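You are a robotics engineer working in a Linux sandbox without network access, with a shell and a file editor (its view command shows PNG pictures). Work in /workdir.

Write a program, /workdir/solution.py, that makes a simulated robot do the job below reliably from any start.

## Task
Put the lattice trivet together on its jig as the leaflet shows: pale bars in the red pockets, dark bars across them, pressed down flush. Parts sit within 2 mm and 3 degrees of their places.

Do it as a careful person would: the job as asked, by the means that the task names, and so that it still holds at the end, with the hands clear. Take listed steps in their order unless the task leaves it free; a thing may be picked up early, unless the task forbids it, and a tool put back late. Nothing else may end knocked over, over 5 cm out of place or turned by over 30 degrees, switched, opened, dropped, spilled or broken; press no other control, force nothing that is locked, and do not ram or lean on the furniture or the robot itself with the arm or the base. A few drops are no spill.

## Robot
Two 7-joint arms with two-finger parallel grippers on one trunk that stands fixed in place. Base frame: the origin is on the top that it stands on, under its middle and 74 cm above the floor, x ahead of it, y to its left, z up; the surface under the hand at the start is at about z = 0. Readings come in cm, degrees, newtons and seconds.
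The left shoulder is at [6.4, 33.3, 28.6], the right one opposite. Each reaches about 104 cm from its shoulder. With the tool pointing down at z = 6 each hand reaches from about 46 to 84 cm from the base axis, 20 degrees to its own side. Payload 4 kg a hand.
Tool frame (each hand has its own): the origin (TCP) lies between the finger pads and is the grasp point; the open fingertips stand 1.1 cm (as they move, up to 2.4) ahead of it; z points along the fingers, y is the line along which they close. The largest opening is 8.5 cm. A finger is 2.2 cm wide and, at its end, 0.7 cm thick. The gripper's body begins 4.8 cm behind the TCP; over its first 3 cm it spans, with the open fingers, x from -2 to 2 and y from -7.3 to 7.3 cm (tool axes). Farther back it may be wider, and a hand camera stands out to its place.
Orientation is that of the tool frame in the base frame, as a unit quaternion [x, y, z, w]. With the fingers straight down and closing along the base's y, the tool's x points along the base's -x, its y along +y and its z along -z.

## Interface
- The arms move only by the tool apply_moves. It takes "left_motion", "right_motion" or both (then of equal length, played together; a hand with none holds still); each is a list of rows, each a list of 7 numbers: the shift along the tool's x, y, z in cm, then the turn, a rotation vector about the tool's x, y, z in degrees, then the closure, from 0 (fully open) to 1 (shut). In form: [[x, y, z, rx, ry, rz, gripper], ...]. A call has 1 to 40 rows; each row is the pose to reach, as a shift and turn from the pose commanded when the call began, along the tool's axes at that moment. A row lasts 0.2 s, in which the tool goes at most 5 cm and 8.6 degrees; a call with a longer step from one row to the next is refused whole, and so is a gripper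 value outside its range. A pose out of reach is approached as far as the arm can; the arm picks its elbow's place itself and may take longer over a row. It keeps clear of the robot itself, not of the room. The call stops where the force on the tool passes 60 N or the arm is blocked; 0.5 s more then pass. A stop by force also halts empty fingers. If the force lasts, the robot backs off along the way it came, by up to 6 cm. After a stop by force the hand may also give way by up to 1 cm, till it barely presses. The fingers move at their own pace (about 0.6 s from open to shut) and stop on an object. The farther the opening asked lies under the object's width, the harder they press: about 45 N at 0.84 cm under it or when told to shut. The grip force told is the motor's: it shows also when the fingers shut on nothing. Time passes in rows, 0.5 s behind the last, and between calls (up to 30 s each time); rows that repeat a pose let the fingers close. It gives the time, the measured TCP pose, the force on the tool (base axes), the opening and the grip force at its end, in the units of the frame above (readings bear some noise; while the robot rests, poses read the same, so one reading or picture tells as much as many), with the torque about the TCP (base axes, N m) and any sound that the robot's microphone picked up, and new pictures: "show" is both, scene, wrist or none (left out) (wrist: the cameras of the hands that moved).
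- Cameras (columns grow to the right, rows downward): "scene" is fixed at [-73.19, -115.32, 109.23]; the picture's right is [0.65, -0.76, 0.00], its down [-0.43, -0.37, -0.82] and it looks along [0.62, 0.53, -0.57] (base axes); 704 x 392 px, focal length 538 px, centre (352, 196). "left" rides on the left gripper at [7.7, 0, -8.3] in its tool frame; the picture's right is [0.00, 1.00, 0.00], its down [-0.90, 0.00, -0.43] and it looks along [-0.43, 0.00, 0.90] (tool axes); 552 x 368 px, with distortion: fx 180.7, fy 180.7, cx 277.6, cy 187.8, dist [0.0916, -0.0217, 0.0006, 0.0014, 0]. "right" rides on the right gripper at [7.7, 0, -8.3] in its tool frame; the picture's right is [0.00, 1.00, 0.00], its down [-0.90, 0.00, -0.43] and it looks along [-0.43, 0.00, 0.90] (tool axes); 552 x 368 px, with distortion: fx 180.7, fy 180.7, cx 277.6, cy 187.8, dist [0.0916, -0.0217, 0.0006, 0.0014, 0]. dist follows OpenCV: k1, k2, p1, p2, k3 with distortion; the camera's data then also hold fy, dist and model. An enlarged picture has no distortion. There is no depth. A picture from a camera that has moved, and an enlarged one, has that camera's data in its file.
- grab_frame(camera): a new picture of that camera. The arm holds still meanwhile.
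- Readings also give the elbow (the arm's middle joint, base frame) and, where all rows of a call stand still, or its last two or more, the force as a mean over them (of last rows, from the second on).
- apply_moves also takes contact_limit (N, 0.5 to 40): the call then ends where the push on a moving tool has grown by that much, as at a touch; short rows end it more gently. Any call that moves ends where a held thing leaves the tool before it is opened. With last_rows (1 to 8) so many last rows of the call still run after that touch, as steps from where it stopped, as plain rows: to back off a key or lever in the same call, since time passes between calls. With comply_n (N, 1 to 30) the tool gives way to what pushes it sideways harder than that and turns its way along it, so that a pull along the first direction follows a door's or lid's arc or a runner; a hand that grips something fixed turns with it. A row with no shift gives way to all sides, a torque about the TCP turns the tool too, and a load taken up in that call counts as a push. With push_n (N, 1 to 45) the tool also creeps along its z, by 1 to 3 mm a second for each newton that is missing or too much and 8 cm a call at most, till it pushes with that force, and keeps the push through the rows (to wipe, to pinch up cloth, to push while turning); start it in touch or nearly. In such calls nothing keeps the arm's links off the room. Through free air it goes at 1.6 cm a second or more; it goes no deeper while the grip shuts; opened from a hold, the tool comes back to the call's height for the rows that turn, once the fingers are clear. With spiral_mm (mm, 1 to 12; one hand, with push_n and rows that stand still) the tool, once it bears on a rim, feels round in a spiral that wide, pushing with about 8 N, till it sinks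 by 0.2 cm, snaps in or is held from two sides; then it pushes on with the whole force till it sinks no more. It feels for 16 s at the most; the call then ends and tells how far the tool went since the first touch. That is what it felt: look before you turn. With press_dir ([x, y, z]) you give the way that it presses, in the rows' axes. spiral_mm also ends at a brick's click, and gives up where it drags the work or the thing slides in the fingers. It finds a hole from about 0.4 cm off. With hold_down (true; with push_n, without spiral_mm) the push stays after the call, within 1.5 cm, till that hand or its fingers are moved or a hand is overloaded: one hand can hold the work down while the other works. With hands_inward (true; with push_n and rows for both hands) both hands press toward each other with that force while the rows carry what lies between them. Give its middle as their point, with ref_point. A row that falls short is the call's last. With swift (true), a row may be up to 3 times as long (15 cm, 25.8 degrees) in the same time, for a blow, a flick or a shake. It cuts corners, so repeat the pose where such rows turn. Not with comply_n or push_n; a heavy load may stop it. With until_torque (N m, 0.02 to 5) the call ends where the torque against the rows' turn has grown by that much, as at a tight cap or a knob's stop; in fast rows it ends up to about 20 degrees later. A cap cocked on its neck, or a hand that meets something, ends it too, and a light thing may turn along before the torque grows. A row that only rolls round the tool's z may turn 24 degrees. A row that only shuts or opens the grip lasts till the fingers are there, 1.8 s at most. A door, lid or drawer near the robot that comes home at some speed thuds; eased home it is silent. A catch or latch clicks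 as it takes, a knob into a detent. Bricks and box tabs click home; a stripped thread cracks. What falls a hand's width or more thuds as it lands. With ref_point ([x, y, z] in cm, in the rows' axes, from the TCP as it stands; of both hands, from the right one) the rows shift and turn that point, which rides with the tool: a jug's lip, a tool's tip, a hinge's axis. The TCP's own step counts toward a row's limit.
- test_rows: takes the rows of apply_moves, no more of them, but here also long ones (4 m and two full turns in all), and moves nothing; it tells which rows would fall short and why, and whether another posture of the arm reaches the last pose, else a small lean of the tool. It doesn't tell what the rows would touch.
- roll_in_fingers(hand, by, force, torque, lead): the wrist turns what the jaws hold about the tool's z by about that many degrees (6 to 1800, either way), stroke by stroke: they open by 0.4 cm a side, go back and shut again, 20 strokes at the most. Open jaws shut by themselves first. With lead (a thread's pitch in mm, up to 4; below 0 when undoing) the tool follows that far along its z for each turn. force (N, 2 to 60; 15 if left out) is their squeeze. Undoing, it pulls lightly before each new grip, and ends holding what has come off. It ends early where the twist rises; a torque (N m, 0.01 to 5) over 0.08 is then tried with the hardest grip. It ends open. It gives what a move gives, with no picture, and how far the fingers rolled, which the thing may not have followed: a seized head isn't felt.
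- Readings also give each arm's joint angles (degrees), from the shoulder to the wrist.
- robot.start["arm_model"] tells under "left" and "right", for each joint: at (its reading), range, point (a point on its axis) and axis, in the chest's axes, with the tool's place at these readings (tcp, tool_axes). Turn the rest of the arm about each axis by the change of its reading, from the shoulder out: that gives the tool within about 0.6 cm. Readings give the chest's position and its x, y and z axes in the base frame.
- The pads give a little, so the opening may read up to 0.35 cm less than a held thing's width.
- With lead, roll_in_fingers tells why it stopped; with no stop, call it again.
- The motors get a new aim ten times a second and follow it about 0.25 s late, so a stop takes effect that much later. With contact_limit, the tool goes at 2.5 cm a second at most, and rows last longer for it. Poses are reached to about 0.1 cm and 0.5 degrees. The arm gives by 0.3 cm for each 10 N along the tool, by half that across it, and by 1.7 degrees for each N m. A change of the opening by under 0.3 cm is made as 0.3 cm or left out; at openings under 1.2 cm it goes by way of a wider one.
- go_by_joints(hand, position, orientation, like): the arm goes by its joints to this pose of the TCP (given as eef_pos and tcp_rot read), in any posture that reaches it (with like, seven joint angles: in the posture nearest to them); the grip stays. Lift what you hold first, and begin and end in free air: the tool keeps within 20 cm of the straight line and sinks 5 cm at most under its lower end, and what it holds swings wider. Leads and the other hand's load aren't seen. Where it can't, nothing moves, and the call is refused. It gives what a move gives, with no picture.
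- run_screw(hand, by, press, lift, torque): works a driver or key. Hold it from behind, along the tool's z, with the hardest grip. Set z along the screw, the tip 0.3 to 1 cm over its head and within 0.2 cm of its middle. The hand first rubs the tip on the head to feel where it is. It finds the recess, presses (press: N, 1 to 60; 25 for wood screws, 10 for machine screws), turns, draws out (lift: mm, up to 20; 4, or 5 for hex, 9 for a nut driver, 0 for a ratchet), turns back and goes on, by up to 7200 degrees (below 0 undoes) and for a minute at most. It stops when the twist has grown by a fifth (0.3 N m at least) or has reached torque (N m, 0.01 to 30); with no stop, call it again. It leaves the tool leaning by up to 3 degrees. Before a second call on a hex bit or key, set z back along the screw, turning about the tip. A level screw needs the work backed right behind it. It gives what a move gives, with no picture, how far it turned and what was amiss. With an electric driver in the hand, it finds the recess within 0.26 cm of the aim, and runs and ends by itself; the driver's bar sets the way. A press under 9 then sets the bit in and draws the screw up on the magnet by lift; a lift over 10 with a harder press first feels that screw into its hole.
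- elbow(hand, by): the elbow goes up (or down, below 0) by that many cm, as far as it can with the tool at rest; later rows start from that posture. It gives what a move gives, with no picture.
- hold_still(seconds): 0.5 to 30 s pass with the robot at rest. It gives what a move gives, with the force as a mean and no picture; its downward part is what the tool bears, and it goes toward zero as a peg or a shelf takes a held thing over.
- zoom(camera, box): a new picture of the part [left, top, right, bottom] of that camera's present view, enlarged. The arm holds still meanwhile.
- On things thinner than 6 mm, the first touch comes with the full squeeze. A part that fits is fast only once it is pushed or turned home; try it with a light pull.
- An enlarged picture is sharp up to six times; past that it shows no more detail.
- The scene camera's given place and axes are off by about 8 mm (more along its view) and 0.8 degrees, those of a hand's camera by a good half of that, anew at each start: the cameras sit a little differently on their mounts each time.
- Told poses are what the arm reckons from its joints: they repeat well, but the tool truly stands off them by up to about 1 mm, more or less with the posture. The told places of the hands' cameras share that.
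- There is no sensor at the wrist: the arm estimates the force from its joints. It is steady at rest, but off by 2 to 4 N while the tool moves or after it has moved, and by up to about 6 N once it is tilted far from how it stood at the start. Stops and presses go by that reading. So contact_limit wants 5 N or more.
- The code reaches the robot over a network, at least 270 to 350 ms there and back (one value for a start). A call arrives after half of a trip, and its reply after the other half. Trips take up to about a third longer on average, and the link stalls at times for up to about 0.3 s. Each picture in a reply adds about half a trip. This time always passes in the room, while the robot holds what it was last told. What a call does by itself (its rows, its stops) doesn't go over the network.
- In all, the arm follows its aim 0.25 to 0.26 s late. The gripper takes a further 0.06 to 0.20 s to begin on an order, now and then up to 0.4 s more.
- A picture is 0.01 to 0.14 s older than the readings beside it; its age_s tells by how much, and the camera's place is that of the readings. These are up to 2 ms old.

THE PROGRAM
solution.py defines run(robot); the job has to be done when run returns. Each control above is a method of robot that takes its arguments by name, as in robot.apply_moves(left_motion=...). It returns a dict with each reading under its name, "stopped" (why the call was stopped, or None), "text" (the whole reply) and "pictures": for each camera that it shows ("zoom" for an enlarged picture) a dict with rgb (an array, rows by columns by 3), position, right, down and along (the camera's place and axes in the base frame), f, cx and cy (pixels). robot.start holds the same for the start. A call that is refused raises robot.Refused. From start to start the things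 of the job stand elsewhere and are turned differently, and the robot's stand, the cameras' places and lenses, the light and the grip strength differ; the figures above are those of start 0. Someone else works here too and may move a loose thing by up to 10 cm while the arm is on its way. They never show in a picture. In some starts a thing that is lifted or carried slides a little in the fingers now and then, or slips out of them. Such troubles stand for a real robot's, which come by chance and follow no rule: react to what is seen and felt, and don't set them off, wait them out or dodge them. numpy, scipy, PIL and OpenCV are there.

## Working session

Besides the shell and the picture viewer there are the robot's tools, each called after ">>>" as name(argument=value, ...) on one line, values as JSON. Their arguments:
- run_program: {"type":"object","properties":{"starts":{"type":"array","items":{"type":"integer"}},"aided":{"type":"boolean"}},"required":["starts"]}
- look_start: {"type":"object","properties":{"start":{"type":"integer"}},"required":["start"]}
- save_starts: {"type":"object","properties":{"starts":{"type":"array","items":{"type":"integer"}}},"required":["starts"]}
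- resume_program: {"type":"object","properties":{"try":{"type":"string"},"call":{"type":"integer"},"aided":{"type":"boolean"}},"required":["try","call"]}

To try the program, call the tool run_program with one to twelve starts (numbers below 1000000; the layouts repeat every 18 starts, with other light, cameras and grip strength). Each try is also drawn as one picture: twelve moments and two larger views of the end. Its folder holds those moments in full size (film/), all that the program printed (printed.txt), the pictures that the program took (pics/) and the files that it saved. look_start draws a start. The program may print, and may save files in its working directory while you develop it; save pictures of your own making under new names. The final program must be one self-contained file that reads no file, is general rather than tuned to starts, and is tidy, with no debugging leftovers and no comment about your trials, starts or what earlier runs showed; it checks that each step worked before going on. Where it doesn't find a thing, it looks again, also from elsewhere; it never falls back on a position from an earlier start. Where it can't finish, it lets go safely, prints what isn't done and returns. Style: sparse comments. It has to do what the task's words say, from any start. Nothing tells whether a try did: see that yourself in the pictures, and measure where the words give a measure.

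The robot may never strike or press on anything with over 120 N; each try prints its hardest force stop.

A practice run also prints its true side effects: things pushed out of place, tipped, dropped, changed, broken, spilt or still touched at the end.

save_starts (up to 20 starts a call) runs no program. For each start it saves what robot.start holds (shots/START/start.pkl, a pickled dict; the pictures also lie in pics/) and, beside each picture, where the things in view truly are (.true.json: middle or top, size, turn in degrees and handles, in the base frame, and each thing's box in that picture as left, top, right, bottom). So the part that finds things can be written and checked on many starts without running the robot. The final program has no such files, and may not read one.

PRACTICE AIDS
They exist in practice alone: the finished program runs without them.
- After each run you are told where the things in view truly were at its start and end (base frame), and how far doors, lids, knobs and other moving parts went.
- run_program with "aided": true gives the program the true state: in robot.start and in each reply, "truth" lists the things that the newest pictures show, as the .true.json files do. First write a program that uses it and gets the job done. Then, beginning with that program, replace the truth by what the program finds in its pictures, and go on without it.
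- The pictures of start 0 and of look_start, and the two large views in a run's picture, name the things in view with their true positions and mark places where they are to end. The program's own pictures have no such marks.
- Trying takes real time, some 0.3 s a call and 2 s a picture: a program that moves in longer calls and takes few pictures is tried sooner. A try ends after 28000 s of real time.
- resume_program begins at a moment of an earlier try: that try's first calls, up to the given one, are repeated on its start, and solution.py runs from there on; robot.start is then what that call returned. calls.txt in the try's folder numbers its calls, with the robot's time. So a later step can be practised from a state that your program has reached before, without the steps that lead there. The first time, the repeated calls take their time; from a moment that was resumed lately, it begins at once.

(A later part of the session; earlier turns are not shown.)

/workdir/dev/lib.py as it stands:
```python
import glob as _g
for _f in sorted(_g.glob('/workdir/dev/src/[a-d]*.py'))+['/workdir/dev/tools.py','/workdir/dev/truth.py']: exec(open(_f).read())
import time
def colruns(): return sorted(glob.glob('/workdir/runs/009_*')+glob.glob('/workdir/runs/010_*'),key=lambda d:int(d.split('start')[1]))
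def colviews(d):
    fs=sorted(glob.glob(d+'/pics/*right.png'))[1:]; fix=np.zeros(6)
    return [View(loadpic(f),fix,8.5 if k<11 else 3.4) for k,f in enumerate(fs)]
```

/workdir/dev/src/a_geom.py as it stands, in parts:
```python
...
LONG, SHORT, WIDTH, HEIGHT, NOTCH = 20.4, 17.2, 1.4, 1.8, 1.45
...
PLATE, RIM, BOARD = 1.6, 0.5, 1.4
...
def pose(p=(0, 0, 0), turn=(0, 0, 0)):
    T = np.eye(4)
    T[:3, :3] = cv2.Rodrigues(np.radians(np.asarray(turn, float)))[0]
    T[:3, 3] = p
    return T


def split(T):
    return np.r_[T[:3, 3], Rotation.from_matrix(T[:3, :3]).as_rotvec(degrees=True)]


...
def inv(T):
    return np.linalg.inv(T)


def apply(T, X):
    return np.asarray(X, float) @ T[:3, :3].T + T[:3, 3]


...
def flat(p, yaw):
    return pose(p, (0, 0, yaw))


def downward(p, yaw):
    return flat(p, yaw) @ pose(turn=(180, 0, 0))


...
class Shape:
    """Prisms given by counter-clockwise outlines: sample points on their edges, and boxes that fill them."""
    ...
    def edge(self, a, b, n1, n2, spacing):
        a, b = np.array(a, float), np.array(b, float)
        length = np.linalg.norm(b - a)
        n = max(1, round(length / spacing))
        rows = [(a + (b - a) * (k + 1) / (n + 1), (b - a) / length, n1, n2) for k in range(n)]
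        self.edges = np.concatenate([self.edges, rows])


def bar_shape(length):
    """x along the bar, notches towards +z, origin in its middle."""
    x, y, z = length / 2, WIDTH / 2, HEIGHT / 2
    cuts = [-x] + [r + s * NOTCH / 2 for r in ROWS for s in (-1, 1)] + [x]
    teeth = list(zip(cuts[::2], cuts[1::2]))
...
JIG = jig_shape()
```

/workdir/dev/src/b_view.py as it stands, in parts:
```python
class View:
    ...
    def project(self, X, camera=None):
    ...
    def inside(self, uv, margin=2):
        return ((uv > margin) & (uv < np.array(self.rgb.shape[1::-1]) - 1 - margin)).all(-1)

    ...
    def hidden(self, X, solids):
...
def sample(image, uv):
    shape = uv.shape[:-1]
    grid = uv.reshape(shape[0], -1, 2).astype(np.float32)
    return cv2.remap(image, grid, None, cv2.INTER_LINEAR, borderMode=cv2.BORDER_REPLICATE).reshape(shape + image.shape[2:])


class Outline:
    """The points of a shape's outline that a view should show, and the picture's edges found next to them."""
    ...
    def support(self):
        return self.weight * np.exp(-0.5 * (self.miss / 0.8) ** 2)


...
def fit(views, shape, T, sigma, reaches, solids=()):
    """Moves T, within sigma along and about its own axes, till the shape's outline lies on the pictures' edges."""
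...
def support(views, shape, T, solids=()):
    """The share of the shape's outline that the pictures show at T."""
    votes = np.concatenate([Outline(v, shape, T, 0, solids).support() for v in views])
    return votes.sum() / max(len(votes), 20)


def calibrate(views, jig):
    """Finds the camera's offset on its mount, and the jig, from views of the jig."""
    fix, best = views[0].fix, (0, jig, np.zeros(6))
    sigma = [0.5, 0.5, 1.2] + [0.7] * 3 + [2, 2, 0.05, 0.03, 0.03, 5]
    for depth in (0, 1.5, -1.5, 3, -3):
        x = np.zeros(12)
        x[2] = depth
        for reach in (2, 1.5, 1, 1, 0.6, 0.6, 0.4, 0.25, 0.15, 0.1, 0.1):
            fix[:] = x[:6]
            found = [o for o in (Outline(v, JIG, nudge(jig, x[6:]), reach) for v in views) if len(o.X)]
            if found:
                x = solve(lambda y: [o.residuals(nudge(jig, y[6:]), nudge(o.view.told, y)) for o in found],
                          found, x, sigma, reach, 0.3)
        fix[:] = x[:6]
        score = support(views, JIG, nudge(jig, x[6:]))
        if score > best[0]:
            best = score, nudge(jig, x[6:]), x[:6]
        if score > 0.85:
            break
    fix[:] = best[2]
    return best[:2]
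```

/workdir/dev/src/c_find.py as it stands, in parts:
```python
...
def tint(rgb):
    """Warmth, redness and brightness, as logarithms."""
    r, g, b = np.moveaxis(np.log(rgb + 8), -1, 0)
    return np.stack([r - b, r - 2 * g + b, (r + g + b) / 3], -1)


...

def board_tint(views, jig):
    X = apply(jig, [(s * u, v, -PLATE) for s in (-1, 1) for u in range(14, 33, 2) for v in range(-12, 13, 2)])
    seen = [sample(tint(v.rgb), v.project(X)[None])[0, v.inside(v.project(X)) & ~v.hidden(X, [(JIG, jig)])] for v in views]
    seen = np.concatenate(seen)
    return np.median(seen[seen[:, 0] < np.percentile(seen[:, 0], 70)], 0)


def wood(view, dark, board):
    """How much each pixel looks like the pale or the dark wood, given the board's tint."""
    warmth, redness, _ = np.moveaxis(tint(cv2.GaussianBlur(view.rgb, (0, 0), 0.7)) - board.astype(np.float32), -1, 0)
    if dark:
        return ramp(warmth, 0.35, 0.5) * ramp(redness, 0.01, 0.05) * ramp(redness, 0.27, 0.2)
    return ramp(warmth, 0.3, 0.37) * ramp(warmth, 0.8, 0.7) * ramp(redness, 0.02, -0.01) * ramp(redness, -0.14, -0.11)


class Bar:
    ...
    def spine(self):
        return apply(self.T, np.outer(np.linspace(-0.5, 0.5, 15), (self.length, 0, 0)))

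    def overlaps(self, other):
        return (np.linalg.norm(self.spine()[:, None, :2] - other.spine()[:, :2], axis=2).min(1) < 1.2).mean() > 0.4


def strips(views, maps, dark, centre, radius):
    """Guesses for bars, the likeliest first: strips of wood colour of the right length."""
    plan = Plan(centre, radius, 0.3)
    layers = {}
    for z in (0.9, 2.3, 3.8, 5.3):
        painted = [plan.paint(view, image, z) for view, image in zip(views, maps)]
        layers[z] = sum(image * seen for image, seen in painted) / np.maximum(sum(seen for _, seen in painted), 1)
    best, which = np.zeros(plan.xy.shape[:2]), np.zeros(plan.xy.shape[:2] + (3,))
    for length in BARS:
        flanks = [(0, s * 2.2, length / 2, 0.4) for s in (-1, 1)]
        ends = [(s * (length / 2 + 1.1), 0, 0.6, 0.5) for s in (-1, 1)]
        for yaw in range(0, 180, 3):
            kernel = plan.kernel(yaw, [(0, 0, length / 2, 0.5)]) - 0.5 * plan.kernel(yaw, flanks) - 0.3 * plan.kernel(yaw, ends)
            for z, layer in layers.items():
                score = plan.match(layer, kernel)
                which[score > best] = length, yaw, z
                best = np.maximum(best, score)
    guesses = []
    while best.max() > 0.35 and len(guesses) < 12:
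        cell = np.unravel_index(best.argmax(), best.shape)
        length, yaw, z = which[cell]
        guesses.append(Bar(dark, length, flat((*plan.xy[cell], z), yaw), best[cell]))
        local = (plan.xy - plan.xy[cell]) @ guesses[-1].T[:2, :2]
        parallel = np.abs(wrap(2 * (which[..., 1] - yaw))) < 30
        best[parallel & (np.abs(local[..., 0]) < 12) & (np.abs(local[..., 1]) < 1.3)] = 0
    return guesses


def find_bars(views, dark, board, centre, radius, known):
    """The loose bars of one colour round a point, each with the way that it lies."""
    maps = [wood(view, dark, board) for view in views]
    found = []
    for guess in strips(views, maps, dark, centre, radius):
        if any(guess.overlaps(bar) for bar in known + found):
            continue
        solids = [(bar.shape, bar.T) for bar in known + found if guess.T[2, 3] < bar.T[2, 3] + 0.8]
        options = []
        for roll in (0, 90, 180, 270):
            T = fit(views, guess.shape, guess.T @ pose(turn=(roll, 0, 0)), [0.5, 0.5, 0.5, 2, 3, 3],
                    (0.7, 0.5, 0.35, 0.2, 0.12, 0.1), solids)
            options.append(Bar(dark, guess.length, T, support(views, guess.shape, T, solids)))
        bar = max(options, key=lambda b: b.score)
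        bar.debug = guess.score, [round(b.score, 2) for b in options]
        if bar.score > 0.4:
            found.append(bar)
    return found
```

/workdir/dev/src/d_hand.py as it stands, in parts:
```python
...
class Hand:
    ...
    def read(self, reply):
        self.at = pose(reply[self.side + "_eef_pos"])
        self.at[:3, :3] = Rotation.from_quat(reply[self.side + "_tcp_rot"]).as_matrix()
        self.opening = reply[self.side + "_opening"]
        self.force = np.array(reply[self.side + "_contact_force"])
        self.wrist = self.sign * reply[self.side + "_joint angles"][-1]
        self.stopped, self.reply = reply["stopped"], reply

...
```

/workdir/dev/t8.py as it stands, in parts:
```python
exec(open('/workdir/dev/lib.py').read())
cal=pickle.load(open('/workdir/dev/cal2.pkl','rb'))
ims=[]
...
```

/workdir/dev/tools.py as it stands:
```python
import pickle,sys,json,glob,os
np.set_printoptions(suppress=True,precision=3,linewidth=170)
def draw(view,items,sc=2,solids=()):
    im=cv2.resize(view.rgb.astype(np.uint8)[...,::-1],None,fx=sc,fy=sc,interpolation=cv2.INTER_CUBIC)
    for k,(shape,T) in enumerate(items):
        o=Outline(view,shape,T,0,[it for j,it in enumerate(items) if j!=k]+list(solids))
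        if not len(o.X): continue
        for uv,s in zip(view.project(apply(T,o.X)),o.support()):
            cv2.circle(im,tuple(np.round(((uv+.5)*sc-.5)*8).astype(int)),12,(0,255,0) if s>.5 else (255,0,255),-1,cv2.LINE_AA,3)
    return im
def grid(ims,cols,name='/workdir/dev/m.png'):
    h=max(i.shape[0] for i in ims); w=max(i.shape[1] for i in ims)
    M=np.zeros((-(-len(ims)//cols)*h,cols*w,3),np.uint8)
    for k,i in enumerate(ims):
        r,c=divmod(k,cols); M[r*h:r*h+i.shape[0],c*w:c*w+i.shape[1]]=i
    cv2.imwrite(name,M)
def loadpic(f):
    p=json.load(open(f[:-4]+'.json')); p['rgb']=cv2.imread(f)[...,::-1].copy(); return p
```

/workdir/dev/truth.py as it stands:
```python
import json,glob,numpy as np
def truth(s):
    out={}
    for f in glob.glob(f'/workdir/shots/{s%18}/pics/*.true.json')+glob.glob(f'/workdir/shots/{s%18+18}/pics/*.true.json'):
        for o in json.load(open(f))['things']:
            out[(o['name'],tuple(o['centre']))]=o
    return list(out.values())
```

View /workdir/dev/m.png

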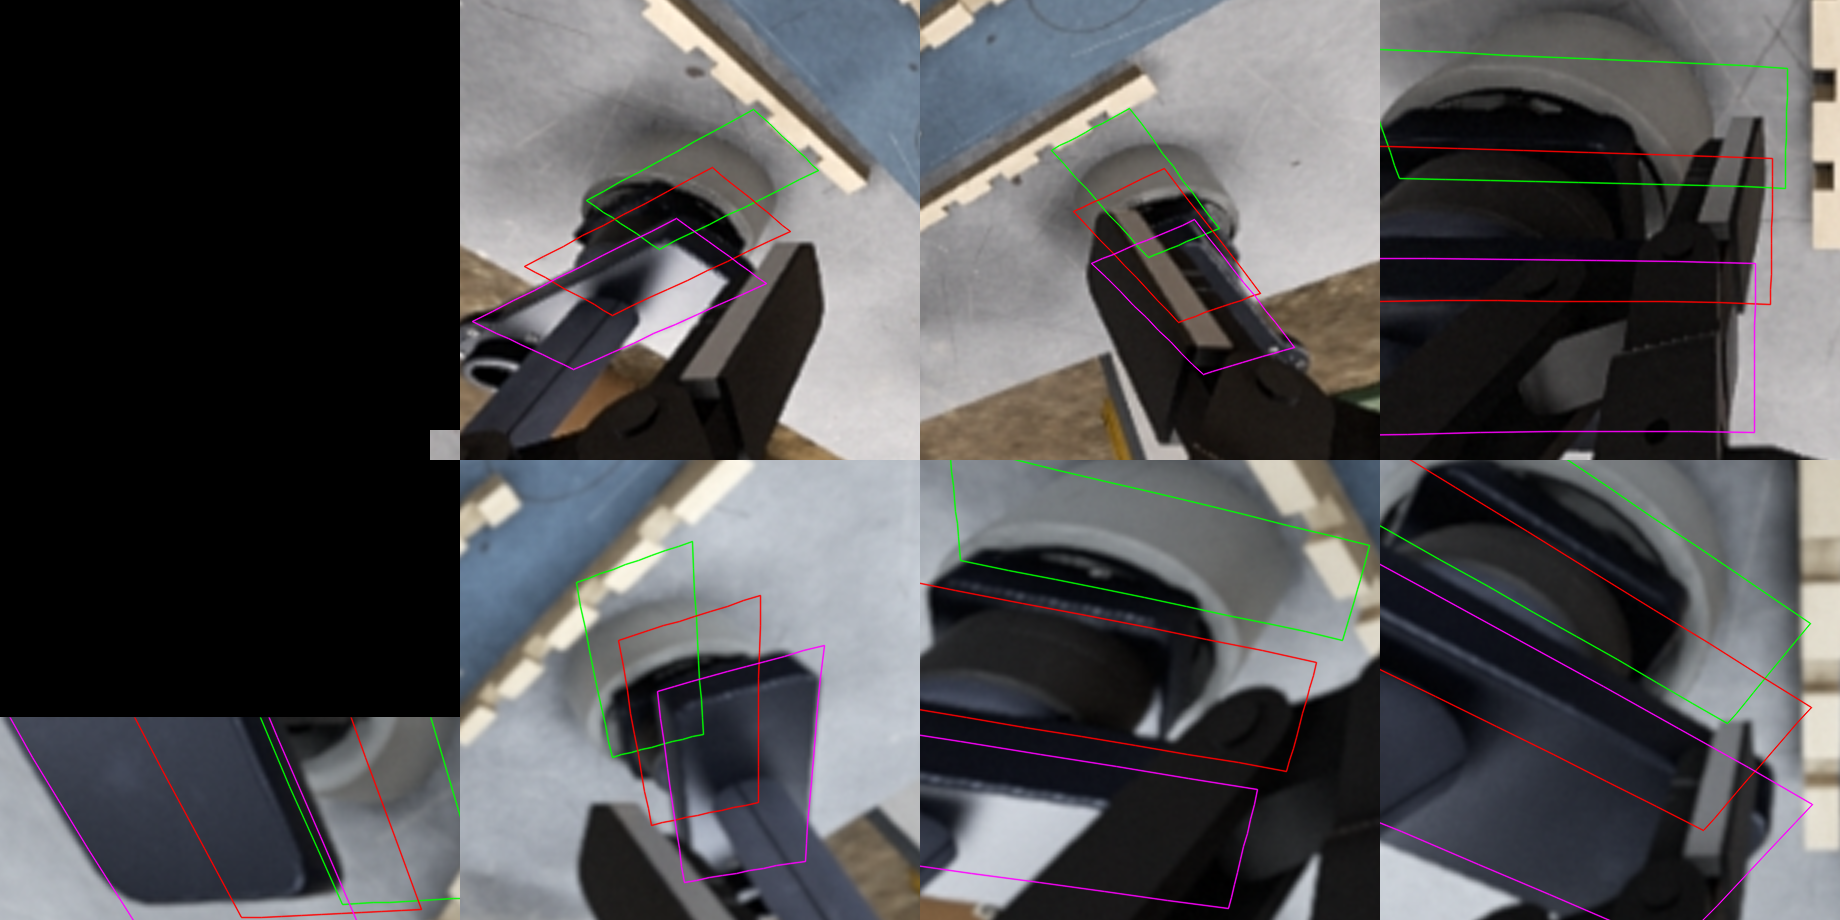

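```bash
cd /workdir; python3 - <<'EOF'
s=open('dev/src/b_view.py').read()
s=s.replace('''def calibrate(''','''def evidence(views, shape, T, solids=()):
    """Edges seen minus edges missed, inner ones included: tells which way up a bar is."""
    return sum((Outline(v, shape, T, 0, solids, True).support() - 0.5).sum() for v in views)


def calibrate(''')
open('dev/src/b_view.py','w').write(s)

s=open('dev/src/a_geom.py').read()
s=s.replace('''        self.edges = np.concatenate([self.edges, rows])
''','''        self.edges = np.concatenate([self.edges, rows])

    def holds(self, T, X, margin):
        """Which of the points lie within the margin of this shape, placed at T."""
        X = apply(inv(T), X)[:, None]
        return ((X > self.boxes[:, 0] - margin) & (X < self.boxes[:, 1] + margin)).all(2).any(1)
''')
s+='''GROUND = Shape([[(-200, -200, -9), (200, 200, -PLATE - BOARD)], [(-35, -19, -9), (35, 15, -PLATE)],
                [(-12.7, -5.2, -9), (12.7, 5.2, -0.8)], [(-5.2, -11.9, -9), (5.2, 11.9, -0.8)]])
SLOTS = [(dark, row) for dark in (False, True) for row in (2.1, -2.1, 6.3, -6.3)]
FLIPS = (pose(), pose(turn=(0, 0, 180)))


def slot_pose(dark, row):
    if dark:
        return flat((row, 0, HEIGHT / 2), 90) @ rolled(180)
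    return pose((0, row, HEIGHT / 2))
'''
s=s.replace('''def downward(p, yaw):
    return flat(p, yaw) @ pose(turn=(180, 0, 0))
''','''def rolled(angle):
    return pose(turn=(angle, 0, 0))


def downward(p, yaw):
    return flat(p, yaw) @ rolled(180)
''')
open('dev/src/a_geom.py','w').write(s)

s=open('dev/src/c_find.py').read()
a=s.index('def find_bars')
s=s[:a]+'''def find_bars(views, dark, board, centre, ground, known):
    """The loose bars of one colour round a point, each with the way that it lies."""
    found = []
    for guess in strips(views, [wood(view, dark, board) for view in views], dark, centre, 30):
        if any(guess.overlaps(bar) for bar in known + found):
            continue
        solids = ground + [(bar.shape, bar.T) for bar in known + found]
        options = [fit(views, guess.shape, guess.T @ rolled(roll), [0.5, 0.5, 0.5, 2, 3, 3],
                       (0.7, 0.5, 0.35, 0.2, 0.12, 0.1), solids) for roll in (0, 90, 180, 270)]
        bar = Bar(dark, guess.length, max(options, key=lambda T: evidence(views, guess.shape, T, solids)))
        bar.debug = guess.score, support(views, bar.shape, bar.T, solids)
        if support(views, bar.shape, bar.T, solids) > 0.62 and not any(bar.overlaps(other) for other in known + found):
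            found.append(bar)
    return found
'''
s=s.replace("while best.max() > 0.35 and","while best.max() > 0.55 and")
s=s.replace('''        return (np.linalg.norm(self.spine()[:, None, :2] - other.spine()[:, :2], axis=2).min(1) < 1.2).mean() > 0.4
''','''        return (np.linalg.norm(self.spine()[:, None] - other.spine(), axis=2).min(1) < 1.25).mean() > 0.4
''')
s=s.replace("np.linspace(-0.5, 0.5, 15)","np.linspace(-0.5, 0.5, 31)")
s=s.replace("if not any(guess","if not any(guess")
s=s.replace('''def board_tint(''','''def face_board(view, jig):
    """The jig's pose, turned so that the board's wider margin lies on its -y side."""
    def warmth(T):
        X = apply(T, [(u, -17, -PLATE) for u in range(-30, 31, 2)])
        uv = view.project(X)
        return np.median(np.where(view.inside(uv) & ~view.hidden(X, []), sample(tint(view.rgb), uv[None])[0, :, 0], 0))
    return min((jig @ flip for flip in FLIPS), key=warmth)


def board_tint(''')
open('dev/src/c_find.py','w').write(s)
EOF
cat > dev/t6.py <<'EOF'
exec(open('/workdir/dev/lib.py').read())
cal=pickle.load(open('/workdir/dev/cal2.pkl','rb'))
def report(s,found,dark):
    T=[o for o in truth(s) if ('walnut' if dark else 'maple') in o['name']]; txt=''
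    for b in found:
        o=min(T,key=lambda o:np.linalg.norm(o['centre']-b.T[:3,3])); e=b.T[:3,3]-o['centre']
        up=b.T[2,2]; ok=np.linalg.norm(e)<.5 and b.length==o['size'][0] and abs(np.degrees(np.arccos(np.clip(up,-1,1)))-o['tilt'])<10
        txt+=f" [{'ok' if ok else 'BAD'} z{e[2]:.2f} p{np.degrees(b.T[2,0]):.1f} r{(np.degrees(np.arctan2(b.T[2,1],b.T[2,2]))+45)%90-45:.1f} {b.debug[0]:.2f} {b.debug[1]:.2f}]"
    print(s,'dark' if dark else 'pale',len(found),txt)
for d in colruns():
    s=int(d.split('start')[1])
    if s in (3,12): continue
    V=colviews(d); J,V[0].fix[:]=cal[s]; board=board_tint(V[:5],J); t=time.time()
    assert np.allclose(face_board(V[0],J@FLIPS[1]),J)
    g=[(GROUND,J),(JIG,J)]
    report(s,find_bars(V[5:8],False,board,apply(J,(22,0,0)),g,[]),False)
    if s<5: report(s,find_bars(V[8:11],True,board,apply(J,(-22,0,0)),g,[]),True)
print(time.time()-t)
EOF
python3 dev/t6.py
```

```text
0 pale 4  [ok z0.14 p0.4 r2.9 0.99 0.83] [ok z0.12 p0.2 r-0.5 0.99 0.83] [ok z0.13 p0.3 r-0.1 0.98 0.89] [ok z0.07 p-0.1 r0.3 0.98 0.93]
0 dark 4  [ok z0.06 p0.3 r0.1 0.99 0.90] [ok z-0.04 p0.2 r-1.1 0.98 0.95] [ok z0.10 p0.4 r4.2 0.98 0.87] [ok z0.14 p0.1 r-3.1 0.98 0.89]
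1 pale 4  [ok z0.09 p0.2 r0.3 0.98 0.87] [ok z0.04 p-0.4 r0.2 0.97 0.86] [ok z0.01 p-0.2 r0.2 0.96 0.89] [ok z-0.04 p-0.2 r-0.2 0.86 0.89]
1 dark 4  [ok z0.01 p-0.3 r-1.9 0.99 0.91] [ok z0.01 p0.0 r0.3 0.99 0.89] [ok z0.11 p0.1 r3.9 0.99 0.87] [ok z-0.03 p0.1 r-1.2 0.98 0.95]
2 pale 4  [ok z0.07 p-0.1 r-0.4 0.99 0.82] [ok z0.06 p0.0 r1.8 0.99 0.83] [ok z0.01 p-0.1 r-0.1 0.98 0.94] [ok z0.01 p-0.1 r-0.1 0.97 0.91]
2 dark 4  [ok z-0.03 p-0.0 r0.2 0.99 0.91] [ok z-0.06 p-0.2 r-1.1 0.98 0.91] [ok z0.01 p0.1 r3.3 0.98 0.91] [ok z-0.03 p0.1 r-1.9 0.98 0.93]
4 pale 4  [ok z0.01 p0.2 r0.2 0.99 0.92] [ok z-0.02 p0.1 r-0.0 0.99 0.90] [ok z-0.01 p0.2 r-0.8 0.99 0.90] [ok z-0.03 p-0.2 r0.3 0.98 0.92]
4 dark 4  [ok z-0.04 p0.0 r0.5 0.99 0.89] [ok z-0.00 p-0.2 r-2.7 0.99 0.92] [ok z-0.04 p0.0 r1.6 0.99 0.88] [ok z-0.06 p0.3 r-0.2 0.99 0.92]
8 pale 4  [ok z0.11 p-0.1 r-0.2 0.98 0.79] [ok z0.01 p-0.2 r-0.7 0.98 0.88] [ok z0.13 p0.2 r1.0 0.97 0.84] [ok z0.01 p-0.2 r-0.3 0.95 0.86]
9 pale 4  [ok z0.03 p-0.1 r-0.1 0.99 0.92] [ok z0.12 p0.0 r-0.1 0.98 0.78] [ok z0.01 p0.1 r0.1 0.98 0.88] [ok z0.12 p0.1 r2.5 0.96 0.83]
10 pale 4  [ok z-0.04 p-0.0 r-0.3 1.00 0.92] [ok z0.05 p-0.0 r-0.2 0.99 0.83] [ok z0.00 p0.1 r0.0 0.99 0.92] [ok z0.03 p-0.2 r1.6 0.98 0.93]
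13 pale 4  [ok z0.00 p-0.1 r-0.1 0.99 0.90] [ok z-0.02 p0.1 r-0.0 0.99 0.89] [ok z-0.04 p-0.2 r0.0 0.98 0.94] [ok z-0.05 p-0.3 r0.0 0.97 0.92]
15 pale 4  [ok z0.13 p-0.1 r-0.3 0.99 0.84] [ok z0.13 p0.0 r0.9 0.99 0.83] [ok z0.13 p0.0 r0.7 0.98 0.84] [ok z0.02 p-0.2 r0.0 0.98 0.90]
16 pale 4  [ok z0.02 p-0.1 r0.1 0.99 0.90] [ok z0.03 p-0.1 r0.0 0.99 0.87] [ok z0.08 p-0.2 r-0.0 0.99 0.91] [ok z0.02 p-0.0 r-0.1 0.97 0.94]
29 pale 4  [ok z0.01 p0.1 r-0.1 0.99 0.89] [ok z0.03 p0.1 r-0.3 0.99 0.90] [ok z0.00 p-0.0 r0.1 0.98 0.93] [ok z0.01 p0.1 r0.1 0.98 0.91]
32 pale 4  [ok z0.01 p-0.1 r0.5 1.00 0.87] [ok z0.19 p0.2 r1.3 1.00 0.86] [ok z0.09 p-0.2 r-0.5 0.99 0.87] [ok z0.17 p-0.5 r-0.6 0.98 0.82]
5.291885137557983
```

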